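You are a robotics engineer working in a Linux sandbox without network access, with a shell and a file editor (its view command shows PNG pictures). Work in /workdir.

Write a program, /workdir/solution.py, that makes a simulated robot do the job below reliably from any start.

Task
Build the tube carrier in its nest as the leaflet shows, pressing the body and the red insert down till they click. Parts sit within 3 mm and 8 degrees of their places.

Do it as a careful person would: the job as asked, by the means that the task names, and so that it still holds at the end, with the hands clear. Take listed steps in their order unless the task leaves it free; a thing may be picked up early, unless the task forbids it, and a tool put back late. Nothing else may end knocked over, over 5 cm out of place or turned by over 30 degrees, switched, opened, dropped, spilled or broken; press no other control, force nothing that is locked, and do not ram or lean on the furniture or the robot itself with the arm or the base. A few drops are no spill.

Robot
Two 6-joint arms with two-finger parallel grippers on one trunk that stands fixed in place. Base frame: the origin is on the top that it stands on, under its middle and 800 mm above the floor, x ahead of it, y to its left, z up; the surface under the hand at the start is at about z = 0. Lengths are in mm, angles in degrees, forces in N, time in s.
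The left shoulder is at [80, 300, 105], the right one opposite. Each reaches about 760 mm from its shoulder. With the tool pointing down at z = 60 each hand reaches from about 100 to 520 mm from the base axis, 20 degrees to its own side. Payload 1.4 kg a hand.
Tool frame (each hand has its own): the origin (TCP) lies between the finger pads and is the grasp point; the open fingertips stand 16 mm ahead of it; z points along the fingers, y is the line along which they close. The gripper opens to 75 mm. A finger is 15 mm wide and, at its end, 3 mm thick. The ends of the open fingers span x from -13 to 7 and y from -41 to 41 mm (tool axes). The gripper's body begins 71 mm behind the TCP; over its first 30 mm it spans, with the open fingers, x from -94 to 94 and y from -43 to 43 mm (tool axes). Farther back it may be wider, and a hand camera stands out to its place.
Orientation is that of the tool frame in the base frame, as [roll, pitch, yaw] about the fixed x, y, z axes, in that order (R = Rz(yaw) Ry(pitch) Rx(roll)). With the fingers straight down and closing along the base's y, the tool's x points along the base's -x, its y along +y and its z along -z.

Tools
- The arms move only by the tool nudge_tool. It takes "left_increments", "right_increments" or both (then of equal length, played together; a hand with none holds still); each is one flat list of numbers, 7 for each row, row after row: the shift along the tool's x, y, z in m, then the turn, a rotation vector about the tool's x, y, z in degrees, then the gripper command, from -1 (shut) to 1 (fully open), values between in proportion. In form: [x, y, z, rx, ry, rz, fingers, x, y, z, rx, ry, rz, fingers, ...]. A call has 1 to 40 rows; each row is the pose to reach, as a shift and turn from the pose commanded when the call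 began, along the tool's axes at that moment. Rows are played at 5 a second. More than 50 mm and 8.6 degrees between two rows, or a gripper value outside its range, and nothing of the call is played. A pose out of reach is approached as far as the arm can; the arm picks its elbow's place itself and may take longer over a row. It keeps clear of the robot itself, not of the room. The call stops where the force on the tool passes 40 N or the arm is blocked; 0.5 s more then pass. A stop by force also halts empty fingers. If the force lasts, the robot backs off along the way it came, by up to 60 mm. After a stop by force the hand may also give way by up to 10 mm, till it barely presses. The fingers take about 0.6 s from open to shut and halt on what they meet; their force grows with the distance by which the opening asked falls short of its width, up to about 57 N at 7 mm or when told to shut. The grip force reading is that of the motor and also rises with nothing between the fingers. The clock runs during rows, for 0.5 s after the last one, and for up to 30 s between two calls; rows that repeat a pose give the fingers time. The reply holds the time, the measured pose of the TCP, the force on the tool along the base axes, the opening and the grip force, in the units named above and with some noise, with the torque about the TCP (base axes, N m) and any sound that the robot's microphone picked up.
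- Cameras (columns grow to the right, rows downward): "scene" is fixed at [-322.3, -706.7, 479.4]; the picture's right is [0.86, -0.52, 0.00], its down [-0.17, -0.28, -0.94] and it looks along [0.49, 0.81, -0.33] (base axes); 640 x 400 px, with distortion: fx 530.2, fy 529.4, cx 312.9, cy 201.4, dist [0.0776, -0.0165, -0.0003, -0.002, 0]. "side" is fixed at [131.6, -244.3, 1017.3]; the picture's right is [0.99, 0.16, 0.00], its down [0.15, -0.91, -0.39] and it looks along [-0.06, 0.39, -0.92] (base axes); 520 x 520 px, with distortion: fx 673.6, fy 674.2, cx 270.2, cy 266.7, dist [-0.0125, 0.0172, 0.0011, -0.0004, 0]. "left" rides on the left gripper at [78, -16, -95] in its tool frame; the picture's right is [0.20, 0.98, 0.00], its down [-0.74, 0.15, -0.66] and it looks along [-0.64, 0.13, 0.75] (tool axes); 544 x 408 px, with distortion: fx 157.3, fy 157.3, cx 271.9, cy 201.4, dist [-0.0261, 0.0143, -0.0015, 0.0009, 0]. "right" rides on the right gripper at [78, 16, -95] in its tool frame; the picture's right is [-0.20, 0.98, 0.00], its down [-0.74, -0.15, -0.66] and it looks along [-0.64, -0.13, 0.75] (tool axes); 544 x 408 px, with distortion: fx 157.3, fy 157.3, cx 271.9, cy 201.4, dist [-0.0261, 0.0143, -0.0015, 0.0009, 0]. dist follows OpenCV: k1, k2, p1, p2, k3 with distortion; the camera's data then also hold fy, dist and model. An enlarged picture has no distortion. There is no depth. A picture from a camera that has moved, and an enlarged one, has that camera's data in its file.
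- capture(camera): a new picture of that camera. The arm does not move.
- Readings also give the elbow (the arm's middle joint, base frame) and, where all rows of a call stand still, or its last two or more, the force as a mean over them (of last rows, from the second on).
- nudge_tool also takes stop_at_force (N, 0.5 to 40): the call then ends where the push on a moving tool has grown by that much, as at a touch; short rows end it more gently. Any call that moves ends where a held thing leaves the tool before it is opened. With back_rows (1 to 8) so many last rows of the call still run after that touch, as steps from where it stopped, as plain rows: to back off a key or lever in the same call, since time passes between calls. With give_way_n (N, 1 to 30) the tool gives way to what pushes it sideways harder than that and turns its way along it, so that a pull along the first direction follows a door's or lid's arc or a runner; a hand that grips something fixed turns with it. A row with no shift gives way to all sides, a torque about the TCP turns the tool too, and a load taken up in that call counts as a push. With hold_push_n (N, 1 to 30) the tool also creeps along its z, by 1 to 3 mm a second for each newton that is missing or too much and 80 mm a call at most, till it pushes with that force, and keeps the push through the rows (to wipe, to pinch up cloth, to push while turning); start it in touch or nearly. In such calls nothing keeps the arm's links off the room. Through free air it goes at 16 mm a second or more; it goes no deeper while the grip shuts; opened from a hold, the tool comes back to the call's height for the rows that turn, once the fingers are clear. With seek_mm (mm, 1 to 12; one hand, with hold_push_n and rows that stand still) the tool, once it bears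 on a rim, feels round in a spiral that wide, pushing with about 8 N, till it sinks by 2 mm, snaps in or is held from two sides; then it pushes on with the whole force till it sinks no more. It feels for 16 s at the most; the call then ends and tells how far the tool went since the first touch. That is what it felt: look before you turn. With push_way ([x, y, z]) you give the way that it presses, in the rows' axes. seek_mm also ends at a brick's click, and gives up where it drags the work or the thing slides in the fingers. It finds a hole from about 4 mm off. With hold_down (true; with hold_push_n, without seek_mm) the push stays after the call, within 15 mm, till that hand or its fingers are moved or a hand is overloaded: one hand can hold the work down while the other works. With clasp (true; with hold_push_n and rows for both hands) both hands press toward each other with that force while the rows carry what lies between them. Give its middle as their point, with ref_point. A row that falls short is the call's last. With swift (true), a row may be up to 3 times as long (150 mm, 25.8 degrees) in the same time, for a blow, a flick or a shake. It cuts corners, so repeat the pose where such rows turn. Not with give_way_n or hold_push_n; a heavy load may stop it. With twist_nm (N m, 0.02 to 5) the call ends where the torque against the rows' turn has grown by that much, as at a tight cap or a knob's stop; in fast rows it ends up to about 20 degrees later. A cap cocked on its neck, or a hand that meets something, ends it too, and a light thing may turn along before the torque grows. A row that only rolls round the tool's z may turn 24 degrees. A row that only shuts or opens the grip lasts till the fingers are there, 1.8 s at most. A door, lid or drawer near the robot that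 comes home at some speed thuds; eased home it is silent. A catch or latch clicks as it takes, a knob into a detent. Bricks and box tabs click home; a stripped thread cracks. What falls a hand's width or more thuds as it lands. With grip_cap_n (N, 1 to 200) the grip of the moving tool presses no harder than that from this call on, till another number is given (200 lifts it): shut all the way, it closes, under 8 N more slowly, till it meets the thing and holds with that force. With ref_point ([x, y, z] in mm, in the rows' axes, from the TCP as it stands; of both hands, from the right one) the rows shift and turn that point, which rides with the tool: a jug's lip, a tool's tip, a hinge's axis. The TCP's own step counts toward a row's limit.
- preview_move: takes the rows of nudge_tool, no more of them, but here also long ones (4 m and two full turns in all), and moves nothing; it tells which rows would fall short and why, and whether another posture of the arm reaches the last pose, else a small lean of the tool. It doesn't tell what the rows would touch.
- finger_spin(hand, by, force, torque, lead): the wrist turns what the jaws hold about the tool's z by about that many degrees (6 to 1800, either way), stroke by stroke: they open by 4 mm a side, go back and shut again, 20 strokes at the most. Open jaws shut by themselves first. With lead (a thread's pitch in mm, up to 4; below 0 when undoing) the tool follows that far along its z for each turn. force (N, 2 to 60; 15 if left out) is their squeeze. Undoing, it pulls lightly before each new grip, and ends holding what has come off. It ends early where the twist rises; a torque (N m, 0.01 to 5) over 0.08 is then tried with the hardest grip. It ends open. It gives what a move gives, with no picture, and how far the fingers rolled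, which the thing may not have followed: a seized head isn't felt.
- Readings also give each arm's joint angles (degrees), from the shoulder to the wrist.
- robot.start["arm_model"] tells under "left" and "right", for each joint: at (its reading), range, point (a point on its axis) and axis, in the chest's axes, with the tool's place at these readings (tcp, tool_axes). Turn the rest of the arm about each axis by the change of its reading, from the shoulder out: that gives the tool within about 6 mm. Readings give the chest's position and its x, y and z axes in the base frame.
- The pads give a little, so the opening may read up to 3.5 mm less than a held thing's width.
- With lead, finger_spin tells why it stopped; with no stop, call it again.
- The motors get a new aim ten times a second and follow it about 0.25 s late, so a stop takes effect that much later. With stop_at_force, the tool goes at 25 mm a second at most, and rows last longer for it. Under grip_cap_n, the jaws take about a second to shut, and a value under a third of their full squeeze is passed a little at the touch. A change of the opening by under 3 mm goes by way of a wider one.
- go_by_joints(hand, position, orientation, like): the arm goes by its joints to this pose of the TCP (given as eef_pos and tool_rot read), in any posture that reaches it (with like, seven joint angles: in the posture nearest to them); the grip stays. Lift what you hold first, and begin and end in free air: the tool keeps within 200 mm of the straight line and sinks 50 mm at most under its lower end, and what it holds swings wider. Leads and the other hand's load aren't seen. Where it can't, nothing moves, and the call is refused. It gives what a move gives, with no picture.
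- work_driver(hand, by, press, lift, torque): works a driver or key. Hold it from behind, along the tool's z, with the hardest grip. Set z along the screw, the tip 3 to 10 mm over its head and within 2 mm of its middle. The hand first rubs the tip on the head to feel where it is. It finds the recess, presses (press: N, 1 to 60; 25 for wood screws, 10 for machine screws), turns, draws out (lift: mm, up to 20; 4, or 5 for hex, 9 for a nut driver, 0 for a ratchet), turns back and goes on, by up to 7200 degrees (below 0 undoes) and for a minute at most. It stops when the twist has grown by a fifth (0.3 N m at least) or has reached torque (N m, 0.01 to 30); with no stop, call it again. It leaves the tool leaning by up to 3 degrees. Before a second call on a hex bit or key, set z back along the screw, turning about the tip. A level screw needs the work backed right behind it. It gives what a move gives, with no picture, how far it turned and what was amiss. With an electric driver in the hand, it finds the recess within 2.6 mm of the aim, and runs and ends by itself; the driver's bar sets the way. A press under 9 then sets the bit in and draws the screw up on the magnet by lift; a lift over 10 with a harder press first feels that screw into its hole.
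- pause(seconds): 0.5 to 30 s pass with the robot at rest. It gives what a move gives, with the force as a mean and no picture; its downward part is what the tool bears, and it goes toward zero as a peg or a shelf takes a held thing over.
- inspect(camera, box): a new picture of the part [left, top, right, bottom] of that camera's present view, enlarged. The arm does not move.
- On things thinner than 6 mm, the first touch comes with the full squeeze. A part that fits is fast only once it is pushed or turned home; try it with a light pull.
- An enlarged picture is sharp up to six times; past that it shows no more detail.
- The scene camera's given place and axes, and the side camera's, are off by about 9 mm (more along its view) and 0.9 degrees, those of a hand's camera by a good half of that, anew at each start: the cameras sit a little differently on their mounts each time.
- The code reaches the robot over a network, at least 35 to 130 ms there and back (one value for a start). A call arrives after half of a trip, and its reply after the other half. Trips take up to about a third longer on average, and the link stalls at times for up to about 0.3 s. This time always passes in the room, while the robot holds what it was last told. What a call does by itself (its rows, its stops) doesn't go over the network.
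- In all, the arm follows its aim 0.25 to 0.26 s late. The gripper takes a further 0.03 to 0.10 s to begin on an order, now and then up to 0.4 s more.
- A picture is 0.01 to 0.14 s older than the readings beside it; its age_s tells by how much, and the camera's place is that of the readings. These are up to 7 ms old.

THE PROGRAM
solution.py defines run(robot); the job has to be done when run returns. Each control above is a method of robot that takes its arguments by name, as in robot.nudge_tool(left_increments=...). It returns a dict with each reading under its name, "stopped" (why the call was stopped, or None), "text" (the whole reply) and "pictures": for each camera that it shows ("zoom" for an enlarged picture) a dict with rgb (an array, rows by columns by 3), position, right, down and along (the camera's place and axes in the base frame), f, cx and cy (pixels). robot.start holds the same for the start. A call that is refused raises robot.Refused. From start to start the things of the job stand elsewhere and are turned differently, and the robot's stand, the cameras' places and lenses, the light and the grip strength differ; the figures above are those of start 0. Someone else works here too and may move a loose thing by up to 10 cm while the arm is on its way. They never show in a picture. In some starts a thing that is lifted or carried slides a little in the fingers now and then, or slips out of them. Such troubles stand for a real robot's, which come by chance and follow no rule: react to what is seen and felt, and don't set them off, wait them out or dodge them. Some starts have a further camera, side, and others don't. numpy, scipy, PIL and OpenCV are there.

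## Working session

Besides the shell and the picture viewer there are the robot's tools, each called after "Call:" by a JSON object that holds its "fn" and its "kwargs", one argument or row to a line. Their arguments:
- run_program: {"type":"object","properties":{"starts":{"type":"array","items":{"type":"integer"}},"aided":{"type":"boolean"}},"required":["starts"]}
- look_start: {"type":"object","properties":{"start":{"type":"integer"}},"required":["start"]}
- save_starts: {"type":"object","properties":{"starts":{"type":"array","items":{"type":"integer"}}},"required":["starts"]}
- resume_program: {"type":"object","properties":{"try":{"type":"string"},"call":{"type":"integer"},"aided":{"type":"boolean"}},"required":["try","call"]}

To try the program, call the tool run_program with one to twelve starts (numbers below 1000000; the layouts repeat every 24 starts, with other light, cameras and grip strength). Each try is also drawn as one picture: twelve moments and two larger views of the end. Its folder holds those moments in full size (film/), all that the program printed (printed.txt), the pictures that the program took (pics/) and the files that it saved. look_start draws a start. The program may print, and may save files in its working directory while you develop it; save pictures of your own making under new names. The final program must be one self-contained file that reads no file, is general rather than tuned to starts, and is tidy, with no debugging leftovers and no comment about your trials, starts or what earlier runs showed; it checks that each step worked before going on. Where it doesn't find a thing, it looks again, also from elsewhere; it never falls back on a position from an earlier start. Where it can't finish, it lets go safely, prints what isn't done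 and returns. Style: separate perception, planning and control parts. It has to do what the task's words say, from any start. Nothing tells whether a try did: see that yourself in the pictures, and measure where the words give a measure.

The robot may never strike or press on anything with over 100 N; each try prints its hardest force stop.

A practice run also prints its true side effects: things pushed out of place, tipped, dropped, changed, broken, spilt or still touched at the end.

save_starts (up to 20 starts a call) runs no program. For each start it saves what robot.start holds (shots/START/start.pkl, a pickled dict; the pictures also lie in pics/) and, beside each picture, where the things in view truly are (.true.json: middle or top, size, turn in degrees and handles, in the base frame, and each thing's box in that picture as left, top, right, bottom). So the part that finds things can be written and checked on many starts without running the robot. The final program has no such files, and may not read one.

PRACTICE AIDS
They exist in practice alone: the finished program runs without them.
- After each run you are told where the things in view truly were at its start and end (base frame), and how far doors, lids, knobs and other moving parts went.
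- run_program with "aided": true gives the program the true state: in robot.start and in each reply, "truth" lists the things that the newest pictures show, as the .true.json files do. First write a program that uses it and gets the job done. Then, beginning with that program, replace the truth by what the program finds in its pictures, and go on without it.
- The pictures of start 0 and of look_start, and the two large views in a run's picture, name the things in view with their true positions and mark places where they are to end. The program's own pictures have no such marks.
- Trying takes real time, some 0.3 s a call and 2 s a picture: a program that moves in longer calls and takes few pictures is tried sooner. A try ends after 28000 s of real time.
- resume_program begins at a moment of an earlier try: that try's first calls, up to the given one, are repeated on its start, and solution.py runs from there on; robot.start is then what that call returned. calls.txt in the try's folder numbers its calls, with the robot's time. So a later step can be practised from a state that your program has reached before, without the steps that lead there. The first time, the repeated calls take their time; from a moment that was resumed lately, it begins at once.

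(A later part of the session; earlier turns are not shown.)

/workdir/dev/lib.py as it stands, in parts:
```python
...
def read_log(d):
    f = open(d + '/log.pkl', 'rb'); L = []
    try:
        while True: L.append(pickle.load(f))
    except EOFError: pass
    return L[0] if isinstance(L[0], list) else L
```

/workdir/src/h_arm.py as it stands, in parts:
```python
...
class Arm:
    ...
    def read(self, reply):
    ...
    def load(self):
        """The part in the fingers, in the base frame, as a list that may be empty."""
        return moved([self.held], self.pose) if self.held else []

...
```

```bash
cd /workdir; cat src/f_kin.py src/g_plan.py src/h_arm.py
```

```text
# ======================================================================================================
# Planning: the arm's kinematics
# ======================================================================================================

class Kinematics:
    """One arm, from the robot's own description of it. All methods work on many postures at once."""

    def __init__(self, model, chest):
        self.joints = [i for i, axis in enumerate(model['axis']) if np.any(axis)]
        self.home, self.range, points, axes = (np.array(model[key], float)[self.joints]
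                                               for key in ('at', 'range', 'point', 'axis'))
        self.points, self.axes = chest.outer(points), unit(axes) @ chest.R.T
        self.tool = chest @ Pose(model['tcp'], np.transpose(model['tool_axes']))
        self.base = self.points[0] * (1, 1, 0)

    def forward(self, angles):
        """The tool's places and axes, and the joints' points and axes."""
        R, p = np.tile(np.eye(3), (len(angles), 1, 1)), np.zeros((len(angles), 3))
        points, axes = [], []
        for point, axis, angle in zip(self.points, self.axes, (angles - self.home).T):
            points.append(R @ point + p)
            axes.append(R @ axis)
            R = R @ turn(axis, angle[:, None])
            p = points[-1] - R @ point
        return R @ self.tool.p + p, R @ self.tool.R, np.stack(points, axis=1), np.stack(axes, axis=1)

    def inverse(self, poses, spare):
        """The elbow-up joint angles for tool poses, so many degrees short of the limits, and whether they get there."""
        p, R = np.array([pose.p for pose in poses]), np.array([pose.R for pose in poses])
        azimuth = np.degrees(np.arctan2(p[:, 1] - self.base[1], p[:, 0] - self.base[0]))
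        heading = np.degrees(np.arctan2(-R[:, 0, 1], R[:, 1, 1]))
        angles = np.tile([0.0, 10, 110, 60, 90, 0], (len(poses), 1))
        angles[:, 0], angles[:, 5] = azimuth * np.sign(self.axes[0, 2]), wrap(heading - azimuth) * np.sign(self.axes[5, 2])
        for _ in range(20):
            now_p, now_R, points, axes = self.forward(angles)
            miss = np.hstack([p - now_p, 200 * np.radians(rotation_vector(R @ now_R.transpose(0, 2, 1)))])
            if np.abs(miss).max() < 0.1:
                break
            slopes = np.concatenate([np.cross(axes, now_p[:, None] - points), 200 * axes], axis=2)
            step = np.linalg.solve(slopes @ slopes.transpose(0, 2, 1) + 25 * np.eye(6), slopes @ miss[..., None])[..., 0]
            step = np.degrees(step) * np.minimum(1, 0.45 / np.maximum(np.abs(step).max(axis=1, keepdims=True), 1e-9))
            angles = np.clip(angles + step, self.range[:, 0] + spare, self.range[:, 1] - spare)
        return angles, np.linalg.norm(miss, axis=1) < 0.5


# ======================================================================================================
# Planning: clearance, grips and paths
# ======================================================================================================

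TRAVEL_HEIGHT = 105.0
GRIP_ROOMS = 16, 9, 37      # how much wider than a part the fingers open: freely, in tight places, and astride
LEANS = -35, 42             # the pitches at which palm and camera still clear the table


@dataclass
class Post:
    """An upright cylinder on the table."""
    centre: np.ndarray
    radius: float
    top: float

    def distance(self, points):
        side = np.linalg.norm(points[..., :2] - self.centre[:2], axis=-1) - self.radius
        above = points[..., 2] - self.top
        return np.hypot(np.maximum(side, 0), np.maximum(above, 0)) + np.minimum(np.maximum(side, above), 0)


@dataclass
class Rod:
    """All that lies within a radius of a line between two points."""
    start: np.ndarray
    end: np.ndarray
    radius: float

    def distance(self, points):
        line, offset = self.end - self.start, points - self.start
        share = np.clip((offset * line).sum(axis=-1) / (line * line).sum(axis=-1), 0, 1)
        return np.linalg.norm(offset - share[..., None] * line, axis=-1) - self.radius


def obstacles_on(bench, apart=None):
    """The trunk, the leaflet and the things on the table, but for the one that the hand is going to."""
    trunk = bench.trunk.pose.p
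    solids = [solid for name, solid in bench.seen.items() if name not in (apart, 'nest')] + bench.clutter
    if apart != 'nest' and 'nest' in bench.seen:
        solids += bench.stack()
    return [Post(trunk, 53, trunk[2] + 68), Post(trunk, 37, trunk[2] + 105), Rod(trunk + 100 * Z, trunk + (-190, 0, 550), 24),
            *(Post(solid.middle, solid.extent[0], solid.middle[2] + solid.extent[1]) for solid in solids),
            *([bench.leaflet] if bench.leaflet else [])]


def hand_balls(opening, mount, held=None):
    """Centres (tool frame) and radii of balls that make up the hand and what it holds."""
    fingers = Fingers(opening)
    balls = [(*point, 0) for side in (-1, 1) for point in fingers.surface(side)]
    if held:
        balls += [(*held.pose.outer(polar(held.shape.radius, azimuth, z)), 0)
                  for azimuth in range(0, 360, 45) for z in (0, held.shape.height)]
    balls += [(x, y, -86, 18) for x in np.linspace(-80, -7, 5) for y in np.linspace(-29, 29, 4)]
    balls += [(-44, 0, -115, 33), (-44, 0, -145, 33), (*(mount.p + (4, 0, -7)), 21)]
    balls += [(share * mount.p[0], share * mount.p[1], -122, 18) for share in (0, 0.25, 0.5, 0.75)]
    balls = np.array(balls, float)
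    return balls[:, :3], balls[:, 3]


def pointing_down(heading, pitch):
    """Tool axes with the camera on the side against the heading, and the fingers pitched toward the heading."""
    return turn(Z, heading) @ turn(Y, -pitch) @ np.diag([-1.0, 1, -1])


def bearing(pose):
    """The heading and pitch of a tool that points about down."""
    heading = np.degrees(np.arctan2(-pose.R[0, 1], pose.R[1, 1]))
    return heading, np.degrees(np.arctan2(pose.axis @ polar(1, heading), -pose.axis[2]))


def end_hold(shape, pitch):
    """How a standing part is to lie in the tool frame when it is gripped."""
    up, tip = pointing_down(0, pitch)[2], np.array([0.5, 0, Fingers.TIP])
    top = min(Fingers.CORNERS @ up) + FITS[shape.name].grip_depth
    return Solid.about(shape, tip + up * (top - shape.height / 2 - up @ tip), up)


def is_endwise(axis):
    """Whether the fingers close on the two ends of a part with this axis (tool frame)."""
    return abs(axis[1]) > 0.7


def between_pads(axis):
    """The direction that a part's axis (tool frame) takes when the fingers shut on it."""
    return unit(axis * ((0, 1, 0) if is_endwise(axis) else (1, 0, 1)))


def faces_hand(axis):
    """Whether it is a part's top end, rather than its underside, that the fingers take."""
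    return axis[2] < 0.15


def side_hold(shape, axis):
    """How a fallen part is to lie in the tool frame when it is gripped, for about a given direction of its axis."""
    axis, pad = between_pads(axis), np.array([0.5, 0, Fingers.TIP - min(shape.radius - 4.5, 3.5)])
    along = 0 if is_endwise(axis) else (shape.height / 2 - 4.5) * (1 if faces_hand(axis) else -1)
    return Solid.about(shape, pad - along * axis, axis)


def grip_width(held):
    axis = held.pose.axis
    return held.shape.height if is_endwise(axis) else 2 * held.shape.end_radius(faces_hand(axis))


def gripped(part):
    """How a part (tool frame) comes to lie when the fingers shut on it."""
    axis = between_pads(part.pose.axis)
    flipped = part.shape.reversible and axis[2] > 0
    return Solid.about(part.shape, part.middle * (1, 0, 1), -axis if flipped else axis, support=1.0)


def upright_pitch(held):
    """The hand's pitch at which what it holds stands upright; half a turn where there is none."""
    x, _, z = held.pose.axis
    return 180 if is_endwise(held.pose.axis) else np.degrees(np.arctan2(-x, -z))


def fingertips_over(held):
    """How far the fingertips are over the underside of the part that they hold."""
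    return min(held.pose.inner(Fingers.CORNERS)[:, 2])


def aligned(hand, hold, target):
    """The hand's pose, with the least turn, that puts a hold (tool frame) on a target's point and along its axis."""
    R = lean(hand.R @ hold.axis, target.axis) @ hand.R
    return Pose(target.p - R @ hold.p, R)


@dataclass
class Approach:
    """A way straight down: the part as held, the fingers' opening, the poses at its end and at its beginning, the
    least clearance and how good it is."""
    hold: Solid
    opening: float
    pose: Pose
    hover: Pose
    clearance: float
    merit: float


class Planner:
    """Chooses poses and paths for one arm that keep it clear of the given obstacles and of itself."""
    PITCHES = (0, -10, 10, -20, 20, -28)
    ROLLS = range(-130, 131, 10)
    LOOKOUTS = ((185, -10, 0), (185, -45, 0), (185, -85, 0), (310, -68, 0), (185, 40, 0), (320, -62, -45), (185, -28, 25),
                (185, -65, 25), (330, -78, 20), (260, -30, -35), (185, -108, 0), (185, 15, -25), (260, 50, 0), (185, 75, 0))

    def __init__(self, kinematics, eye):
        self.kinematics, self.eye = kinematics, eye
        self.base = kinematics.base

    def azimuth(self, point):
        return np.degrees(np.arctan2(point[1] - self.base[1], point[0] - self.base[0]))

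    def stance(self, pose):
        """A pose as radius and azimuth from the arm's base, height, the wrist's roll and pitch."""
        azimuth, (heading, pitch) = self.azimuth(pose.p), bearing(pose)
        return np.array([np.linalg.norm((pose.p - self.base)[:2]), azimuth, pose.p[2], wrap(heading - azimuth), pitch])

    def pose(self, stance):
        radius, azimuth, height, roll, pitch = stance
        return Pose(self.base + polar(radius, azimuth, height), pointing_down(azimuth + roll, pitch))

    def lookouts(self):
        """Poses from which the camera sees the table piece by piece."""
        inward = np.sign(self.base[1])
        return [self.pose((radius, inward * azimuth, 125 - 0.1 * (radius - 185), inward * roll, 0))
                for radius, azimuth, roll in self.LOOKOUTS]

    def body(self, angles):
        """This arm at its present angles, as obstacles to the other one."""
        tcp, _, points, _ = (part[0] for part in self.kinematics.forward(angles[None]))
        chain = [self.base, *points[1:], tcp]
        return [Rod(start, end, radius) for start, end, radius in zip(chain, chain[1:], (48, 40, 40, 45, 50, 75))]

    def clearance(self, poses, opening, obstacles, held=None):
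        """For each pose the least distance from hand and wrist to anything; minus infinity where out of reach."""
        angles, reached = self.kinematics.inverse(poses, spare=5)
        joints = self.kinematics.forward(angles)[2]
        centres, radii = hand_balls(opening, self.eye.mount, held)
        centres = np.concatenate([[pose.outer(centres) for pose in poses], joints[:, 3:5]], axis=1)
        radii = np.r_[radii, 42, 62]
        shoulder, elbow = joints[:, 1:2], joints[:, 2:3]
        own = [*(Post(self.base + (-10, y, 0), 58, 60) for y in (-65, 0, 65)),
               Rod(shoulder - 25 * Z, shoulder, 42), Rod(shoulder, elbow, 32)]
        least = np.min([(thing.distance(centres) - radii).min(axis=1) for thing in (*own, *obstacles)], axis=0)
        return np.where(reached, least, -np.inf)

    def rate(self, hold, poses, room, obstacles, lift=30):
        """The approaches that end at these poses, from at least so far above."""
        opening = grip_width(hold) + room
        hovers = [pose.shifted(max(TRAVEL_HEIGHT - pose.p[2], lift) * Z) for pose in poses]
        columns = [pose.toward(hover, share) for pose, hover in zip(poses, hovers) for share in (0, 0.2, 0.5, 1)]
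        clearance = self.clearance(columns, opening, obstacles).reshape(len(poses), -1).min(axis=1)
        rolls = np.abs([self.stance(pose)[3] for pose in poses])
        merit = np.minimum(clearance, 12 + 0.25 * (np.minimum(clearance, 28) - 12)) - 0.02 * rolls
        return [Approach(hold, opening, *way) for way in zip(poses, hovers, clearance, merit)]

    def end_approaches(self, hold, target, room, obstacles, lift=30):
        """Ways down to an upright target from all sides; a pitched hand counts less."""
        poses = [aligned(Pose(R=pointing_down(self.azimuth(target.p) + roll, 0)), hold.pose, target) for roll in self.ROLLS]
        return [replace(way, merit=way.merit - 0.25 * abs(upright_pitch(hold))) for way in self.rate(hold, poses, room, obstacles, lift)]

    def side_approaches(self, part, room, obstacles):
        """Ways down to a fallen part; the nearer to upright it can then be turned, the more they count."""
        ways = []
        for pitch in (LEANS[0], -22, 0, 22, 33, LEANS[1]):
            for roll in self.ROLLS:
                hand = Pose(R=pointing_down(self.azimuth(part.middle) + roll, pitch))
                hold = side_hold(part.shape, part.pose.axis @ hand.R)
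                if angle_between(hand.R @ hold.pose.axis, part.pose.axis) < (13 if is_endwise(hold.pose.axis) else 6):
                    way, = self.rate(hold, [aligned(hand, hold.pose, part.pose)], room, obstacles)
                    upright = upright_pitch(gripped(hold))
                    ways.append(replace(way, merit=way.merit - 0.1 * abs(upright - np.clip(upright, *LEANS))))
        return ways

    def free_places(self, held, start, obstacles):
        """Ways to set a part down on the open table, as upright as can be and with room to lean back for the next grip."""
        upright, inward = upright_pitch(held), np.sign(self.base[1])
        pitch = 0 if is_endwise(held.pose.axis) else np.clip(upright, *LEANS)
        stances = [(radius, inward * azimuth, 22, roll) for radius in (170, 210, 250) for azimuth in range(-60, 21, 16)
                   for roll in range(-120, 121, 30)]
        ways = self.rate(held, [self.pose((*stance, pitch)) for stance in stances], GRIP_ROOMS[0], obstacles)
        next_pitch = 0 if abs(upright - pitch) < 30 else 0.8 * LEANS[int(pitch < 0)]
        onward = self.rate(held, [self.pose((*stance, next_pitch)) for stance in stances], GRIP_ROOMS[0], obstacles)
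        for way, then in zip(ways, onward):
            space = min(thing.distance(way.pose.p * (1, 1, 0)) for thing in obstacles) - 40
            way.merit = min(way.merit, then.merit, space) - 0.01 * level_distance(way.pose.p, start.p)
        return ways

    def sweep(self, start, end):
        """Poses from one to another that go round the arm's base, in steps that make a row each."""
        a, b = self.stance(start), self.stance(end)
        change = np.abs(b - a)
        length = np.linalg.norm([change[0], np.radians(change[1]) * max(a[0], b[0]), change[2]])
        count = 1 + int(max(length / 30, np.hypot(abs(b[1] + b[3] - a[1] - a[3]), change[4]) / 6))
        tilts = [Pose(R=self.pose(stance).R.T @ pose.R) for stance, pose in ((a, start), (b, end))]
        return [self.pose(a + share * (b - a)) @ tilts[0].toward(tilts[1], share) for share in np.arange(1, count + 1) / count]

    def paths(self, start, end, opening, obstacles, held):
        """The direct way if that is about as clear as its ends, then the best of the ways by a stop between."""
        def least(poses):
            return self.clearance(poses, opening, obstacles, held).min()

        ends = [least([pose]) for pose in (start, end)]
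        wanted = min(15, *(value - 2 for value in ends if np.isfinite(value)))
        direct, a, b = self.sweep(start, end), self.stance(start), self.stance(end)
        if least(direct) >= wanted:
            yield direct
        stops = [self.pose((radius, azimuth, max(a[2], b[2], TRAVEL_HEIGHT), roll, 0))
                 for radius in (160, 190, 230, 280, 340) for azimuth in (a[1], (a[1] + b[1]) / 2, b[1]) for roll in {a[3], b[3], 0}]
        rated = [(least(path), path) for path in (direct, *(self.sweep(start, stop) + self.sweep(stop, end) for stop in stops))]
        rated.sort(key=lambda entry: 0.02 * len(entry[1]) - min(entry[0], wanted))
        yield from (path for clearance, path in rated[:12] if clearance > min(0, wanted))


# ======================================================================================================
# Control: one arm
# ======================================================================================================

class Arm:
    """Moves one arm. Every move is the difference from the pose that it reads to the pose that is wanted."""
    FULL_OPENING = 75.0
    GRIP_FORCE, PRESS_LIMIT = 40, 28
    STIFFNESS = 1.0     # N for each mm that the aim lies beyond what the hand touches

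    def __init__(self, robot, side):
        self.robot, self.side = robot, side
        start = robot.start
        chest = Pose(start['chest position'], np.transpose(start['chest axes']))
        self.kinematics = Kinematics(start['arm_model'][side], chest)
        self.jaws = self.FULL_OPENING
        self.held, self.width = None, 0.0
        self.catches = 0
        self.read(start)
        self.eye = Eye(robot, self)
        self.planner = Planner(self.kinematics, self.eye)

    def read(self, reply):
        def value(name):
            return np.array(reply[f'{self.side}_{name}'], float)

        self.pose = Pose(value('eef_pos'), Rotation.from_euler('xyz', value('tool_rot'), degrees=True).as_matrix())
        self.angles = value('joint angles')[self.kinematics.joints]
        self.force, self.opening = value('wrist_force'), float(value('opening'))
        self.listen(reply)

    def listen(self, reply):
        """Counts the catches that have snapped in and have not popped out again."""
        sounds = str(reply.get('heard') or '')
        self.catches = max(0, self.catches + sounds.count('snap') - sounds.count('pop'))

    def load(self):
        """The part in the fingers, in the base frame, as a list that may be empty."""
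        return moved([self.held], self.pose) if self.held else []

    def rows(self, origin, poses):
        """The robot's argument for a move through the poses."""
        steps = [origin.inverse() @ pose for pose in poses]
        rows = [(*step.p / 1000, *rotation_vector(step.R), 2 * self.jaws / self.FULL_OPENING - 1) for step in steps]
        return {f'{self.side}_increments': np.ravel(rows).tolist()}

    def allows(self, poses):
        """Whether the robot itself finds a path to be in reach and clear of its body."""
        return 'fall short' not in self.robot.preview_move(**self.rows(self.pose, poses[::1 + len(poses) // 41]))['text']

    def play(self, poses, **options):
        """Runs through the poses, a row each. Tells whether it got through all of them."""
        origin = self.pose
        for first in range(0, len(poses), 40):
            batch = poses[first:first + 40]
            reply = self.robot.nudge_tool(**self.rows(origin, batch), **options)
            self.read(reply)
            if self.held and self.opening < self.width - 4:
                name, self.held = self.held.shape.name, None
                raise Failure(f'the {name} is not in the fingers')
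            if reply['stopped'] or 'out of reach' in reply['text']:
                return False
            origin = batch[-1]
        return True

    def line(self, goal, step=20.0, **options):
        distance, angle = self.pose.gap(goal)
        count = 1 + int(max(distance / step, angle / 5))
        return self.play([self.pose.toward(goal, (i + 1) / count) for i in range(count)], **options)

    def shift(self, shift):
        return self.line(self.pose.shifted(shift))

    def feel(self, shift, force=6):
        """Moves slowly and stops at a touch. Tells whether the way was free."""
        return self.line(self.pose.shifted(shift), 2.0, stop_at_force=force)

    def bring(self, hold, target, turning):
        """Brings a hold (tool frame) to a target. Small errors are made up only in part and without turning, since
        the soft joints stick and then overshoot."""
        if turning and angle_between((self.pose @ hold).axis, target.axis) > 1.5:
            self.line(aligned(self.pose, hold, target))
        for _ in range(3):
            miss = target.p - (self.pose @ hold).p
            if np.linalg.norm(miss) > 0.8:
                self.shift(miss * (1 if np.hypot(*miss[:2]) > 3 else (0.65, 0.65, 1)))
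        if np.linalg.norm(target.p - (self.pose @ hold).p) > 8:
            raise Failure('the hand does not get there')

    def press(self, way, catches):
        """Presses harder step by step till so many catches hold, and no longer, since bending pops them out again."""
        for _ in range(16):
            if self.catches >= catches or -self.force @ way > self.PRESS_LIMIT:
                break
            self.shift(4 * way)
        self.ease()
        return self.catches >= catches

    def ease(self):
        """Takes the strain out of the arm, so that it doesn't spring when the fingers open."""
        for _ in range(5):
            if np.linalg.norm(self.force) > 2:
                self.shift(self.force / self.STIFFNESS)

    def set_jaws(self, opening):
        self.jaws = float(np.clip(opening, 0, self.FULL_OPENING))
        self.play([self.pose] * 2, grip_cap_n=self.GRIP_FORCE)

    def shut_on(self, part):
        """Shuts the fingers on a part (tool frame). Tells whether they have stopped at its width."""
        self.set_jaws(0)
        if abs(self.opening + 1 - grip_width(part)) < 3:
            self.held, self.width = gripped(part), self.opening
        return self.held is not None

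    def let_go(self, width=0):
        """Opens the fingers clear of what they hold, and of a given width."""
        self.ease()
        self.held = None
        self.set_jaws(max(self.opening, width) + 12)

    def rise(self):
        if self.pose.p[2] < TRAVEL_HEIGHT - 8:
            self.shift((TRAVEL_HEIGHT - self.pose.p[2]) * Z)

    def travel(self, goal, obstacles):
        """Goes through free air to a pose at travelling height. Tells whether it got there."""
        path = next(filter(self.allows, self.planner.paths(self.pose, goal, max(self.jaws, self.opening), obstacles, self.held)), None)
        return path is not None and self.play(path) and (self.pose.gap(goal)[0] < 5 or self.line(goal))
```

```bash
cd /workdir; cat src/i_job.py; cat dev/mk.sh dev/tr.sh dev/drop.py dev/show.py
```

```text
# ======================================================================================================
# The job
# ======================================================================================================

class Builder:
    """Carries out the leaflet's steps, and checks each one."""
    ATTEMPTS = 8
    LEAST_CLEARANCE = -2

    def __init__(self, robot):
        self.arm, self.idle = Arm(robot, 'left'), Arm(robot, 'right')
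        self.mishaps = (Failure, robot.Refused)
        self.bench = Bench()
        self.shunned = []
        self.done = []

    def obstacles(self, apart=None):
        return obstacles_on(self.bench, apart) + self.idle.planner.body(self.idle.angles)

    def go(self, pose):
        if not self.arm.travel(pose, self.obstacles()):
            self.shunned.append(pose)
            raise Failure('the way is blocked')

    # ---- finding things

    def lookouts(self):
        """Opens the fingers and takes the hand to one clear lookout after another."""
        arm = self.arm
        for lookout in arm.planner.lookouts():
            arm.jaws = arm.FULL_OPENING
            if arm.planner.clearance([lookout], arm.jaws, self.obstacles())[0] > 12 and arm.travel(lookout, self.obstacles()):
                yield lookout

    def survey(self, wanted):
        """Looks from where the hand is, then from the lookouts, till the wanted things are found."""
        eye, bench, lookouts = self.arm.eye, self.bench, self.lookouts()

        def missing():
            return [name for name in wanted if name not in bench.seen]

        while missing():
            eye.calibrate()
            view = eye.wide()
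            bench.leaflet = bench.leaflet or find_leaflet(view)
            bench.look_for(eye, missing(), view)
            for name in missing():
                if bench.upset and name in FITS:
                    bench.look_for_fallen(eye, name, view)
            if missing() and next(lookouts, None) is None:
                return

    def find(self, name):
        """Looks for a thing till it is found. Failing that, the hand ends over the nest, into which it may have fallen."""
        self.survey([name])
        if name not in self.bench.seen:
            if name in FITS:
                self.go(self.way_to_seat(end_hold(SHAPES[name], 0)).hover)
            raise Failure(f'cannot find the {name}')

    # ---- choosing ways

    def best(self, ways):
        return max(ways, key=self.merit)

    def merit(self, way):
        """An approach that is like one that has failed counts less."""
        return way.merit - 6 * sum(distance < 40 and angle < 25 for distance, angle in map(way.hover.gap, self.shunned))

    def way_to_seat(self, hold):
        name = hold.shape.name
        lift = FITS[name].mouth - FITS[name].seat + 22
        return self.best(self.arm.planner.end_approaches(hold, self.bench.seat(name), GRIP_ROOMS[0], self.obstacles('nest'), lift))

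    def ways_to_standing(self, part, room):
        """Approaches to an upright part, rated by the room both to pick it up and to put it in."""
        planner, ways = self.arm.planner, []
        for pitch in planner.PITCHES:
            hold = end_hold(part.shape, pitch)
            onward = self.way_to_seat(hold)
            ways += [replace(way, merit=min(way.merit, onward.merit) + 0.1 * way.merit)
                     for way in planner.end_approaches(hold, part.pose, room, self.obstacles(part.shape.name))]
            if self.merit(self.best(ways)) > 12:
                break
        return ways

    def ways_to_part(self, name):
        """The approaches to a loose part that have room enough."""
        part, ways = self.bench.seen[name], []
        for room in GRIP_ROOMS:
            if part.pose.axis[2] > 0.9:
                found = self.ways_to_standing(part, room)
            else:
                found = self.arm.planner.side_approaches(part, room, self.obstacles(name))
            ways += [way for way in found if way.clearance > self.LEAST_CLEARANCE]
            if ways and self.best(ways).clearance > 5:
                break
        return ways

    # ---- steering by sight

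    def line_up(self, hold, target, above, measure, within):
        """Steps down toward a point so far above a target, looking after each step, till the hold is close over it.
        The measure gives the target anew; so does this method."""
        for gap, doubt in ((20, 8), (7, 5), (4.5, 3), (3.5, 3), (2.5, 3), (2.5, 3), (2.5, 3)):
            self.arm.bring(hold(), target.shifted((above + gap) * upward(target)), turning=gap > 5)
            target = measure(doubt)
            if gap < 5 and off_line((self.arm.pose @ hold()).p - target.p, upward(target)) < within:
                break
        return target

    # ---- picking up

    def get_over(self, name):
        """Brings the open hand over a loose part, and gives the approach that suits what it sees from there."""
        arm, bench = self.arm, self.bench
        for tolerance in (3, 6, 12, 24):
            self.find(name)
            if not (ways := self.ways_to_part(name)):
                del bench.seen[name]
                raise Failure(f'there is no room to grip the {name}')
            way = self.best(ways)
            arm.jaws = way.opening
            self.go(way.hover)
            bench.refresh(arm.eye, name)
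            ways = self.ways_to_part(name) if name in bench.seen else []
            close = [way for way in ways if max(arm.pose.gap(way.hover)) < 40]
            if close and self.merit(way := self.best(close)) > self.merit(self.best(ways)) - tolerance:
                arm.jaws = way.opening
                self.go(way.hover)
                return way
        raise Failure(f'cannot get over the {name}')

    def measure_part(self, name, doubt):
        pose = self.bench.measure_part(self.arm.eye, name, doubt)
        if pose is None:
            raise Failure(f'the {name} has moved')
        return pose

    def lower_by_sight(self, name, hold, target):
        arm = self.arm
        for _ in range(3):
            if not arm.feel(target.p - (arm.pose @ hold).p):
                if np.linalg.norm(self.measure_part(name, 3).p - (arm.pose @ hold).p) > 3.5:
                    raise Failure(f'the fingers met something at the {name}')
                return
            arm.bring(hold, target, turning=False)
            target = self.measure_part(name, 3)
            if np.all(np.abs(arm.pose.inner(target.p) - hold.p) < (1.5, 2, 1)):
                return

    def lower_by_touch(self, name, hold, target):
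        """Feels for the table beside a part that is so low that sight alone would miss it."""
        arm = self.arm
        arm.feel(target.p - (arm.pose @ hold).p - 12 * Z)
        arm.ease()
        level = arm.pose.outer(Fingers.CORNERS)[:, 2].min()
        arm.shift(1.5 * Z)
        self.measure_part(name, 3)
        arm.shift((self.bench.settle(arm.eye, name, level).p - (arm.pose @ hold).p) * (1, 1, 0))

    def grip(self, way):
        """Lowers the open fingers round a part, and shuts them on it."""
        arm, hold, name = self.arm, way.hold.pose, way.hold.shape.name
        part = self.bench.seen[name]
        tips = min((way.pose.outer(Fingers.CORNERS) - part.footing) @ upward(part.pose))
        target = self.line_up(lambda: hold, self.measure_part(name, 15), 2 * part.extent[1] - tips, partial(self.measure_part, name), 1.5)
        (self.lower_by_touch if tips < 5 else self.lower_by_sight)(name, hold, target)
        if not arm.shut_on(moved([self.bench.seen[name]], arm.pose.inverse())[0]):
            raise Failure(f'the fingers missed the {name}')

    def pick(self, name):
        """Grips a part and lifts it, unless it only needs pressing."""
        arm = self.arm
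        way = self.get_over(name)
        self.shunned.append(way.hover)
        self.grip(way)
        self.shunned.pop()
        part = self.bench.seen.pop(name)
        if not self.bench.is_on_catch(part):
            arm.shift(20 * upward(part.pose))
            arm.eye.look([], 6)
            arm.rise()

    def set_down(self):
        """Puts the part in the fingers on a free place on the table, as upright as the hand can lean."""
        arm = self.arm
        self.go(self.best(arm.planner.free_places(arm.held, arm.pose, self.obstacles())).hover)
        arm.shift((25 - arm.load()[0].footing[2]) * Z)
        arm.feel(-55 * Z)
        part = arm.load()[0]
        arm.let_go()
        arm.rise()
        self.bench.seen[part.shape.name] = Solid(part.shape, Pose(part.footing))

    def fetch(self, name):
        """Gets a part into the fingers the right way up. One that has fallen over is turned upright stage by stage."""
        for _ in range(6):
            if not self.arm.held:
                self.pick(name)
            if abs(upright_pitch(self.arm.held)) < 33:
                return
            self.set_down()
        raise Failure(f'cannot turn the {name} upright')

    # ---- putting in

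    def measure_seat(self, name, doubt):
        if not (self.bench.measure_stack(self.arm.eye, doubt) or self.bench.measure_stack(self.arm.eye, 2 * doubt + 10)):
            raise Failure('the nest is not as expected')
        return self.bench.seat(name)

    def put_in(self, name):
        """Brings the part in the fingers into its host, as far as it goes without force or as the fingers allow."""
        arm, fit = self.arm, FITS[name]
        mouth, seat = fit.mouth - fit.seat, self.measure_seat(name, 25)
        for _ in range(4):
            seat = self.line_up(lambda: arm.held.pose, seat, mouth, partial(self.measure_seat, name), 0.8)
            for _ in range(3):
                rest = max(fit.catch, fit.rim - fit.seat + 1 - fingertips_over(arm.held))
                free = arm.feel(seat.outer((rest - 1) * Z) - arm.load()[0].pose.p)
                seat = self.measure_seat(name, 3)
                height = seat.inner(arm.load()[0].pose.p)[2]
                if height < rest + 1.5 or not free:
                    break
            if height < rest + 2.5:
                return
            arm.ease()
            arm.shift((mouth + 12 - height) * seat.axis)
        raise Failure(f'the {name} does not go in')

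    def click_in(self, name):
        """Presses a part down till it clicks. If a catch is still open, it presses the part under it too, if that has
        one: it may have popped out, and takes again only under the fingers."""
        arm, fit = self.arm, FITS[name]
        up = self.bench.seat(name).axis
        if not arm.press(-up, fit.clicks) and FITS[fit.host].clicks:
            host, seat = SHAPES[fit.host], self.bench.seat(fit.host)
            arm.let_go(2 * host.radius)
            arm.feel((host.height - 10 - seat.inner(arm.pose.outer(Fingers.CORNERS))[:, 2].min()) * up)
            if arm.shut_on(Solid(host, arm.pose.inverse() @ seat)):
                arm.press(-up, fit.clicks)

    def place(self, name):
        """Puts the part in the fingers in, presses it home if it has a catch, and lets it go."""
        arm, fit = self.arm, FITS[name]
        if not self.bench.is_on_catch(arm.load()[0]):
            way = self.way_to_seat(arm.held)
            self.go(way.hover)
            self.shunned.append(way.hover)
            self.put_in(name)
            self.shunned.pop()
        if fit.clicks and fingertips_over(arm.held) > fit.rim - fit.seat + 0.5:
            self.click_in(name)
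        arm.let_go()
        arm.shift(30 * self.bench.seat(name).axis)

    def sits(self, name):
        """Whether a part that has left the fingers over the nest is in its place. One with a catch has to have clicked."""
        arm, bench = self.arm, self.bench
        if arm.held or 'nest' not in bench.seen or level_distance(arm.pose.p, bench.seen['nest'].pose.p) > 60:
            return False
        possible = arm.catches >= FITS[name].clicks
        seated = possible and bench.check_seat(arm.eye, name)
        arm.rise()
        return seated or possible and bench.check_seat(arm.eye, name)

    # ---- the whole

    def recover(self):
        """Frees the hand after a step has gone wrong."""
        arm = self.arm
        arm.ease()
        if not arm.held and arm.jaws < arm.opening + 6:
            arm.set_jaws(max(arm.opening, arm.width) + 12)
        arm.rise()

    def add(self, name):
        """Tries till a part sits in its place."""
        trouble = None
        for attempt in range(self.ATTEMPTS):
            try:
                if attempt:
                    self.bench.upset = True
                    self.recover()
                    if self.sits(name):
                        return
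                    if self.arm.held and attempt % 3 == 2:
                        self.set_down()
                self.find('nest')
                self.fetch(name)
                self.place(name)
                if self.sits(name):
                    return
                raise Failure(f'the {name} does not sit in its place')
            except self.mishaps as mishap:
                trouble = mishap
        raise Failure(trouble)

    def build(self):
        self.survey(('nest', *ORDER))
        for name in ORDER:
            self.add(name)
            self.done.append(name)

    def withdraw(self):
        """Sets down what the hand still holds, and takes it away from the nest."""
        self.recover()
        if self.arm.held:
            self.set_down()
        for lookout in self.lookouts():
            if not self.bench.neighbours(lookout.p, 80, None):
                return


def run(robot):
    builder = Builder(robot)
    try:
        builder.build()
    except builder.mishaps as mishap:
        print(f'Not put in: {", ".join(ORDER[len(builder.done):])} ({mishap}).')
    try:
        builder.withdraw()
    except builder.mishaps as mishap:
        print(f'The hand is not clear: {mishap}.')
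#!/bin/bash
cd /workdir
if [ "$1" = final ]; then cat src/*.py > solution.py; else
 (cat src/*.py; echo; echo "_HOOKS = r'''"; cat dev/hooks.py $1; echo "'''"; cat dev/debug.py) > solution.py; fi
python -m py_compile solution.py && wc -l solution.py
#!/bin/bash
# tr.sh RUN from to : compact trace
python - "$@" <<'P'
import sys,re,glob
d=sorted(glob.glob('/workdir/runs/*'+sys.argv[1]))[-1]; a,b=int(sys.argv[2]),int(sys.argv[3]); keep=sys.argv[4].split(',') if len(sys.argv)>4 else ['foot','ring','capsule','body','insert']
n=0; last=''; out=[]
for l in open(d+'/trace.txt'):
    l=l.rstrip()
    m=re.search(r'#(\d+)',l)
    if m: n=int(m[1])
    if not a<=n<=b or re.match(r'== (find|survey|fetch)|  mount',l): continue
    if l.startswith('      truth'):
        t=' '.join(k[0]+v.replace('.0','').replace(' ','') for k,v in re.findall(r'(\w+)(\[[^]]*\])',l) if k in keep)
        if t and t!=last and out: out[-1]+='  T '+t; last=t
        continue
    l=re.sub(r'\[ +','[',re.sub(r'  +',' ',l)).replace("the force on the tool changed by as much as was asked; the commanded pose now lies",'force')
    out.append(re.sub(r' t\d+ l n',' n',l)[:190])
print('\n'.join(out))
P
import random, os
_rng = random.Random(int(_time.time() * 1000) + os.getpid())
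_plan = {n: _rng.randint(0, 7) for n in _rng.sample(ORDER, 2)}
_s('SABOTAGE plan', _plan)
_play = Arm.play
def _sab_play(self, poses, **o):
    n = self.held and self.held.shape.name
    if n in _plan and not o:
        _plan[n] -= 1
        if _plan[n] < 0:
            del _plan[n]
            k = _rng.randrange(len(poses)); origin = self.pose
            a = self.rows(origin, poses[:k + 2])['left_increments']; rows = np.reshape(a, (-1, 7)); rows[k:, 6] = 2 * (self.opening + 5) / 75 - 1
            self.read(self.robot.nudge_tool(left_increments=rows.ravel().tolist()))
            _s('#%d SABOTAGE drop %s at' % (_N[0], n), self.pose.p)
            return _play(self, [self.pose] * 3)
    return _play(self, poses, **o)
Arm.play = _sab_play
# usage: show.py RUN n n n ...   -> dev/a.png with the fits drawn
exec(open('/workdir/dev/lib.py').read())
def run_dir(tag): return sorted(glob.glob('/workdir/runs/*%s' % tag))[-1]
def shots(tag):
    d = run_dir(tag); return read_log(d), pickle.load(open(d + '/fits.pkl', 'rb'))
def shot(L, F, n):
    p, R, ss, os = F[n]; pics = L[n][2]['pictures']
    v = View(pics.get('zoom') or next(iter(pics.values())), Pose(p, R))
    return v, [Solid(SHAPES[a], Pose(b, c), support=d) for a, b, c, d in ss], [Solid(Fingers(o), Pose(b, c)) for o, b, c in os]
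def picture(v, solids, others, dots=True):
    im = (255 * (np.clip(v.rgb[:, :, ::-1], 0, 255) / 255) ** .8).astype('uint8').copy()
    for s in solids if dots else ():
        P, T = s.outline(v, [o for o in (*solids, *others) if o is not s])
        if len(P) == 0: continue
        uv = v.project(P); off, cl = find_edges(v, uv, v.normals(P, T), 2)
        for p, o, w in zip(uv, off, cl):
            cv2.circle(im, (int(p[0] * 16), int(p[1] * 16)), 14, (0, 255, 0) if w > .3 and abs(o) < 1 else (0, 255, 255), -1, cv2.LINE_AA, 4)
    return cv2.resize(im, (544, 408))
if __name__ == '__main__' and 'show.py' in sys.argv[0]:
    ims = []
    for a in sys.argv[1:]:
        if 'start' in a: L, F = shots(a); tag = a; continue
        n = int(a); v, ss, os = shot(L, F, abs(n))
        ims.append(label(picture(v, ss, os, n > 0), '%s #%d ' % (tag, abs(n)) + ' '.join('%s %.2f' % (s.shape.name[:4], s.support) for s in ss)))
    sheet(ims, min(3, len(ims)) if len(ims) != 4 else 2)
```

```bash
cd /workdir; ls runs | tail -12; ls runs/029_start1 runs/029_start1/film; dev/tr.sh 029_start1 148 166; cat dev/lib.py dev/lib0.py | head -80
```

```text
028_start19
028_start2
028_start21
028_start22
029_start0
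029_start1
029_start3
029_start4
029_start5
029_start6
029_start7
029_start8
runs/029_start1:
calls.txt
film
film.png
fits.pkl
log.pkl
pics
printed.txt
solution.py
trace.txt

runs/029_start1/film:
00_0s.png
01_23s.png
02_60s.png
03_89s.png
04_128s.png
05_162s.png
06_231s.png
07_293s.png
08_417s.png
09_521s.png
10_691s.png
11_750s.png
 #148 n6 d[38. -105.8 -1. ] g75 -> p[186.5 171.9 126.1] F[0.4 0.1 0.3] op74.8  T f[183,49,15] r[183,49,21] c[-17,93,6] b[132,-79,15] i[250,94,14]
 #149 n1 d[-4.8 1.2 1.1] g75 -> p[189.5 168.7 125.1] F[-0.5 1.4 -0.4] op74.8
 #152 n7 d[43.2 -117.5 0.8] g75 -> p[77.7 119.1 121.1] F[0.3 0.6 0.4] op74.8
 #153 n1 d[-3.1 -2. -3.9] g75 -> p[75.5 113.2 126.2] F[0.3 0.1 0. ] op74.8
 #155 identify [('capsule', 0.84)] [-1. 118. 0.] -> None
 #156 recognise near [-3. 115. 4.7] -> capsule p[-6.4 117.7 12.8] lean[57.2 2.5] sup 0.74 axis [10. 0.4 0.1] mid [-0.4 118. 12.8] ev 5
 way [194.6 -110.4 105. -67.1 -22. ] clear 27 merit 12 open 28
 #158 n20 d[11.6 -82.7 20.8] g28 -> p[51.8 108.3 123.7] F[0.8 -0.6 -0.4] op28.0 {'stopped': "stopped in row 13 (left hand): the arm was blocked (forearm on the robot's body); the commanded p
#158 !! get_over: the way is blocked
== recover #158 t188
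 #159 n2 d[0. 0. -0.] g40 -> p[52. 108.5 123.8] F[1. -1.8 -0.1] op39.8 {'the left forearm leant on something, up to 4 N': '', 'hardest press of base, trunk or arm so far': '42 N'}
== pick capsule #159 t189
== get_over capsule #159 t189
 way [188.8 -105.8 105. -71.7 33. ] clear 19 merit 10 open 28
 #161 n9 d[-24.7 -37.2 18.4] g28 -> p[6.7 125.3 108.2] F[-1.4 0.7 0. ] op27.9 {'the left forearm leant on something, up to 4 N': '', 'hardest press of base, trunk or arm so far': '42 N'}
 #162 n1 d[3.2 7. 1.7] g28 -> p[8.3 120.5 103.7] F[0.9 0.1 -0.3] op27.9 {'hardest press of base, trunk or arm so far': '42 N'}
 #164 recognise near [-0.4 118. 12.8] -> capsule p[-1.1 116.2 7.1] lean[57.2 2.7] sup 0.73 axis [10. 0.5 -0.4] mid [4.9 116.5 6.9] ev 6
 refreshed trunk trunk p[0. 0. 0.] lean[0. 0.] sup 0.00 clutter [] leaflet [327. 305.7 3.3]
 way [188.3 -103.5 105. -73.7 42. ] clear 17 merit 10 open 28
 #166 n2 d[5.5 3.7 -5.1] g28 -> p[16.1 114.1 105.8] F[-0.2 -0.8 0.5] op27.9 {'hardest press of base, trunk or arm so far': '42 N'}
== grip #166 t201
import glob, pickle, sys, time
for _f in sorted(glob.glob('/workdir/src/*.py')):
    exec(compile(open(_f).read(), _f, 'exec'))
np.set_printoptions(precision=2, suppress=True, linewidth=200)
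def load(s):
    return pickle.load(open(glob.glob(f'/workdir/runs/0[01][09]_start{s}/log.pkl')[0],'rb'))
def reading(r, side='left'):
    return Pose(r[side+'_eef_pos'], Rotation.from_euler('xyz', r[side+'_tool_rot'], degrees=True).as_matrix())
def given(pic):
    return Pose(pic['position'], np.array([pic['right'], pic['down'], pic['along']]).T)
def draw(view, solids, others=(), size=400, gamma=.8):
    pts=[]; 
    for s in solids:
        P,T=s.outline(view,[o for o in (*solids,*others) if o is not s])
        if len(P)==0: continue
        uv=view.project(P); off,cl=find_edges(view,uv,view.normals(P,T),2); pts.append((uv,off,cl))
    uv,off,cl=(np.concatenate(x) for x in zip(*pts))
    lo=uv.min(0); hi=uv.max(0); mid=(lo+hi)/2; half=(hi-lo).max()/2*1.15+4; k=size/2/half
    M=np.array([[k,0,size/2-k*mid[0]],[0,k,size/2-k*mid[1]]])
    im=cv2.warpAffine((255*(view.rgb[:,:,::-1]/255)**gamma).astype('uint8'),M,(size,size),flags=cv2.INTER_CUBIC)
    for p,o,w in zip(uv,off,cl):
        q=M@np.r_[p,1]
        cv2.circle(im,(int(q[0]*16),int(q[1]*16)),14,(0,255,0) if w>.3 and abs(o)<1 else (0,255,255),-1,cv2.LINE_AA,4)
    return im
def label(im,t):
    cv2.putText(im,t,(3,14),0,.45,(0,0,0),3); cv2.putText(im,t,(3,14),0,.45,(255,255,255),1); return im
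def sheet(ims,n,path='/workdir/dev/a.png'):
    ims=list(ims)+[np.zeros_like(ims[0])]*(-len(ims)%n)
    cv2.imwrite(path,np.vstack([np.hstack(ims[i:i+n]) for i in range(0,len(ims),n)]))
def wide_view(pic, hand, mount, opening=75):
    v=View(pic,hand@mount); f=Fingers(opening)
    for side in (-1,1): v.cover(hand.outer(f.surface(side)))
    v.cover(hand.outer([(x,y,z) for x in (-94,7) for y in (-45,45) for z in (-62,-101)]))
    return v
def survey_views(s):
    mounts={s:Pose(*m) for s,m in pickle.load(open('/workdir/dev/mounts.pkl','rb')).items()}
    L=load(s); st=L[0][2]
    views=[wide_view(st['pictures']['left'],reading(st),mounts[s])]
    for n,k,r in L:
        if n=='nudge_tool': hand=reading(r)
        if n=='capture': views.append(wide_view(r['pictures']['left'],hand,mounts[s]))
    return {t['name'].split()[-1]:t for t in st['truth']},views

def read_log(d):
    f = open(d + '/log.pkl', 'rb'); L = []
    try:
        while True: L.append(pickle.load(f))
    except EOFError: pass
    return L[0] if isinstance(L[0], list) else L
import pickle
np.set_printoptions(precision=2, suppress=True, linewidth=200)
LOG = []
class Rec:
    def __init__(self, robot):
        self.robot = robot; self.start = robot.start; self.Refused = robot.Refused
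        LOG.append(('start', {}, robot.start))
    def __getattr__(self, name):
        def f(**kw):
            r = getattr(self.robot, name)(**kw)
            LOG.append((name, kw, r))
            return r
        return f
def dump():
    pickle.dump(LOG, open('log.pkl', 'wb'))

def down(h, tilt=0.0):
    return rot([0, 0, 1], h) @ rot([0, 1, 0], -tilt) @ np.diag([-1, 1, -1.])

class Arm:
    def __init__(self, robot, side):
        self.robot = robot; self.side = side
        s = robot.start
        self.kin = Kin(s['arm_model'][side], np.array(s['chest position']))
        self.read(s)
        self.cp, self.cR = self.p.copy(), self.R.copy()
        self.grip = 1.0
    def read(self, r):
        self.last = r
        self.p = np.array(r[self.side + '_eef_pos']); self.R = rpy(r[self.side + '_tool_rot'])
        self.q = np.array(r[self.side + '_joint angles'])[self.kin.keep]
```

```bash
cd /workdir; cat dev/hooks.py dev/debug.py; python - <<'P'
import pickle,glob,pprint
s=pickle.load(open(sorted(glob.glob('shots/*/start.pkl'))[0],'rb'))
pprint.pprint(s['arm_model']['left'])
P
```

```text
for m in ('survey', 'get_over', 'pick', 'place', 'grip', 'put_in', 'set_down', 'recover', 'withdraw', 'fetch', 'find', 'add'):
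    if hasattr(Builder, m): _trace(Builder, m)
_trace(Bench, 'refresh', lambda b, r, e, n: _p('  refreshed trunk', _sol(b.trunk), 'clutter', [_sol(c) for c in b.clutter], 'leaflet', b.leaflet and b.leaflet.frame.p))
_trace(Eye, 'calibrate', lambda e, r: _p('  mount', e.mount.p, 'trust %.2f' % e.trust))
_V = [None]
_trace(Eye, 'zoom', lambda e, r, *a: _V.__setitem__(0, r))
_trace(Eye, 'wide', lambda e, r: _keep(r, [], [e.fingers()]))
def _ident(e, r, hints):
    _keep(_V[0], [r] if r else [], [e.fingers()])
    _p('  #%d identify' % _N[0], [(h.name, round(h.score, 2)) for h in hints], hints[0].base, '->', r and _sol(r))
_trace(Eye, 'identify', _ident)
def _recog(e, r, shape, middle, doubt, known):
    _keep(_V[0], [r], [e.fingers()])
    _p('  #%d recognise near' % _N[0], middle, '->', _sol(r), 'axis', r.pose.axis * 10, 'mid', r.middle, 'ev %.0f' % r.evidence)
_trace(Eye, 'recognise', _recog)
def _look(e, r, solids, doubt, beside=()):
    _keep(_V[0], list(r) + e.arm.load(), [e.fingers()])
    t = '  #%d look ' % _N[0]
    if r: t += _sol(r[0]) + ''.join(' | %s %s %.2f' % (_name(s), r[0].pose.inner(s.pose.p), s.support) for s in r[1:])
    if r and _name(r[0]) != 'nest': t += ' in tool %s' % e.arm.pose.inner(r[0].pose.p)
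    if e.arm.held:
        t += ' || held ' + _sol(e.arm.held)
        if r: w = e.arm.load()[0].pose; t += ' at %s lean %s' % (r[0].pose.inner(w.p), np.degrees(w.axis @ r[0].pose.R)[:2])
    _p(t)
_trace(Eye, 'look', _look)
_trace(Builder, 'ways_to_part', lambda b, r, n: _p('  way', b.arm.planner.stance(b.best(r).hover), 'clear %.0f merit %.0f open %.0f' % (b.best(r).clearance, b.best(r).merit, b.best(r).opening)) if r else _p('  no way'))
_trace(Bench, 'check_seat', lambda b, r, e, n: r or _s('#%d check_seat %s False' % (_N[0], n)))
_trace(Arm, 'shut_on', lambda a, r, part: _p('  shut', r, 'op %.1f want %.1f' % (a.opening, grip_width(part)), r and 'upright pitch %.0f' % upright_pitch(a.held)))


# ---------------- debugging harness (dev builds only)
import pickle, traceback, time as _time, builtins
np.set_printoptions(precision=1, suppress=True, linewidth=200)
_N = [0]; _T = [0.0]; _OUT = []; _SUM = []; _PICS = [0]; _BEFORE = []
def _log(*a):
    with open('log.pkl', 'ab') as f: pickle.dump(a, f)
def _p(*a): _OUT.append(' '.join(map(str, a)))
def _s(*a): _p(*a); _SUM.append(_OUT[-1])
_TRUTH = {}
class _Rec:
    def __init__(self, robot):
        self.robot = robot; self.start = robot.start; self.Refused = robot.Refused
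        _log('start', {}, robot.start)
    def __getattr__(self, name):
        def f(**kw):
            r = getattr(self.robot, name)(**kw)
            _log(name, kw, r); _N[0] += 1; _PICS[0] += name in ('capture', 'inspect')
            if r.get('truth'): _TRUTH.update({t['name'].split()[-1]: t for t in r['truth']})
            if 'time' in r and r['time'] is not None: _T[0] = r['time']
            if name == 'nudge_tool':
                side = 'left' if 'left_increments' in kw else 'right'
                rows = np.reshape(kw[side + '_increments'], (-1, 7))
                extra = {k: v for k, v in r.items() if not k.startswith(('left_', 'right_', 'chest', 'stopped in', 'stops so')) and k not in ('time', 'text', 'pictures', 'truth') and 'hardest' not in k and v is not None and 'joints allow' not in k}
                _p('   #%d t%.0f %s n%d d%s g%.0f %s -> p%s F%s op%.1f %s' % (_N[0], r['time'], side[0], len(rows), rows[-1, :3] * 1000, (rows[-1, 6] + 1) * 37.5,
                      'feel' if 'stop_at_force' in kw else '', np.array(r[side + '_eef_pos']), np.array(r[side + '_wrist_force']), r[side + '_opening'], extra or ''))
                if extra: _SUM.append('#%d %s' % (_N[0], ' '.join(str(v)[:70] for v in extra.values())))
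            elif r.get('heard'): _s('#%d heard' % _N[0], r['heard'])
            if r.get('truth'): _p('      truth', ' '.join('%s%s' % (t['name'].split()[-1], t['centre']) for t in r['truth'] if t['name'].split()[-1] in ORDER))
            return r
        return f
def _name(solid): return getattr(solid.shape, 'name', 'fingers')
_FITS = {}
def _keep(v, ss, os=()):
    _FITS[_N[0]] = (v.pose.p, v.pose.R, [(_name(s), s.pose.p, s.pose.R, s.support) for s in ss], [(o.shape.half * 2, o.pose.p, o.pose.R) for o in os])
def _flush():
    pickle.dump(_FITS, open('fits.pkl', 'wb'))
def _trace(cls, meth, after=None):
    old = getattr(cls, meth)
    def new(self, *a, **kw):
        if after is None: _p('== %s %s #%d t%.0f' % (meth, ' '.join(x for x in a if isinstance(x, str)), _N[0], _T[0]))
        try:
            r = old(self, *a, **kw)
        except Failure as e:
            if not hasattr(e, 'told'): _s('#%d !! %s: %s' % (_N[0], meth, e)); e.told = 1
            raise
        if after: after(self, r, *a, **kw)
        return r
    setattr(cls, meth, new)
def _sol(s): return '%s p%s lean%s sup %.2f' % (_name(s), s.pose.p, np.degrees(s.pose.axis[:2]), s.support)
exec(_HOOKS)
_run = run
def run(robot):
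    t0 = _time.time()
    try:
        _run(_Rec(robot))
    except Exception:
        _s(traceback.format_exc()[-500:])
    finally:
        _flush()
        open('trace.txt', 'w').write('\n'.join(_OUT))
        print('\n'.join(_SUM)[-600:])
        import resource
        print('END calls %d pics %d t %.0f real %.0f cpu %.0f mem %d' % (_N[0], _PICS[0], _T[0], _time.time() - t0, _time.process_time(), resource.getrusage(0).ru_maxrss // 1024))
{'at': [0.48, 4.8, 0.0, 99.29, 77.0, 89.73, 0.48],
 'axis': [[0.0, 0.0, -1.0],
          [0.0083, 1.0, 0.0],
          [0.0, 0.0, 0.0],
          [0.0083, 1.0, 0.0],
          [0.0083, 1.0, 0.0],
          [0.9998, -0.0083, -0.0189],
          [0.0189, 0.0045, 0.9998]],
 'point': [[60.0, 300.0, -40.9],
           [80.0, 299.8, 0.0],
           [80.0, 299.8, 0.0],
           [102.1, 299.6, 263.1],
           [354.3, 297.5, 261.7],
           [392.4, 297.2, 186.9],
           [352.2, 297.4, 152.4]],
 'range': [[-148.0, 173.0],
           [-88.0, 118.0],
           [0.0, 0.0],
           [2.0, 175.0],
           [-88.0, 88.0],
           [2.0, 178.0],
           [-118.0, 118.0]],
 'slides': [False, False, False, False, False, False, False],
 'tcp': [305.8, 296.8, 22.3],
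 'tool_axes': [[-0.9998, -0.0002, 0.0189],
               [-0.0002, 1.0, -0.0045],
               [-0.0189, -0.0045, -0.9998]]}
```

```bash
cd /workdir; grep -n "^ *15[6-9]\|^ *160" runs/029_start1/calls.txt | cut -c1-300; python - <<'P'
exec(open('/workdir/dev/lib.py').read())
L=read_log('runs/029_start1')
for n in (157,158,159):
    print(n, L[n][0], L[n][2]['text'][:900]); print()
P
cat > solution.py <<'P'
import numpy as np
def run(robot):
    print(robot.start['text'][:600])
    for cam in ('scene','side','right','left'):
        try:
            robot.capture(camera=cam)
        except robot.Refused as e:
            print(cam, e)
    robot.inspect(camera='scene', box=[60,0,380,300])
P
```

```text
156:156 180.2 s inspect
157:157 184.5 s preview_move
158:158 187.6 s nudge_tool
159:159 189.0 s nudge_tool
160:160 189.9 s preview_move
157 preview_move every row is in reach

158 nudge_tool time: 187.6
left_eef_pos: [51.8, 108.3, 123.7]
left_tool_rot: [177.9, 2.3, 42.3]
left_wrist_force: [0.8, -0.6, -0.4]
left_moment: [0.01, -0.01, 0.01]
left_opening: 28.0
left_grip_force: 0.1
left_joint angles: [100.7, -13.2, 0.0, 116.2, 73.9, 90.3, -36.9]
left_elbow: [67.9, 337.3, 363.6]
right_eef_pos: [397.4, -297.8, 118.2]
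right_tool_rot: [179.6, -2.0, -179.1]
right_wrist_force: [1.7, 0.6, 1.0]
right_moment: [0.03, -0.01, -0.01]
right_opening: 75.1
right_grip_force: 0.1
right_joint angles: [0.2, 26.5, 0.0, 73.6, 81.8, 89.6, -0.7]
right_elbow: [197.0, -297.6, 343.6]
left joints allow a turn about the tool's z of: [80.0, -170.0]
the left forearm leant on something, up to 42 N
chest position: [-0.1, 0.1, 105.0]
chest axes: [[1.0, 0.0, 0.0], [0.0, 1.0, 0.0], [0.0, 0.0, 1.0]]
hardest press of base, trunk or arm so far: 42 N
stops so far: 1
stopped in row 13 (left hand): the arm was blocked (

159 nudge_tool time: 189.0
left_eef_pos: [52.0, 108.5, 123.8]
left_tool_rot: [177.9, 2.2, 42.3]
left_wrist_force: [1.0, -1.8, -0.1]
left_mean force: [0.79, -0.66, -0.13]
left_moment: [-0.05, 0.04, -0.02]
left_opening: 39.8
left_grip_force: 0.2
left_joint angles: [100.7, -13.2, 0.0, 116.2, 74.0, 90.4, -36.9]
left_elbow: [69.2, 338.8, 362.1]
right_eef_pos: [397.3, -297.5, 118.2]
right_tool_rot: [179.6, -2.1, -179.0]
right_wrist_force: [0.3, -0.8, -0.1]
right_mean force: [0.02, 0.0, 0.19]
right_moment: [0.01, 0.03, 0.02]
right_opening: 75.1
right_grip_force: 0.0
right_joint angles: [0.3, 26.6, 0.0, 73.6, 81.9, 89.6, -0.7]
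right_elbow: [197.0, -297.6, 343.6]
left joints allow a turn about the tool's z of: [80.0, -170.0]
the left forearm leant on something, up to 4 N
chest position: [-0.1, 0.1, 105.0]
chest axes: [[1.0, 0.0, 0.0], [0.0, 1.0, 0.0], [0.0, 0.0, 1.0]]
hardest press of base, trunk or arm so far:
```

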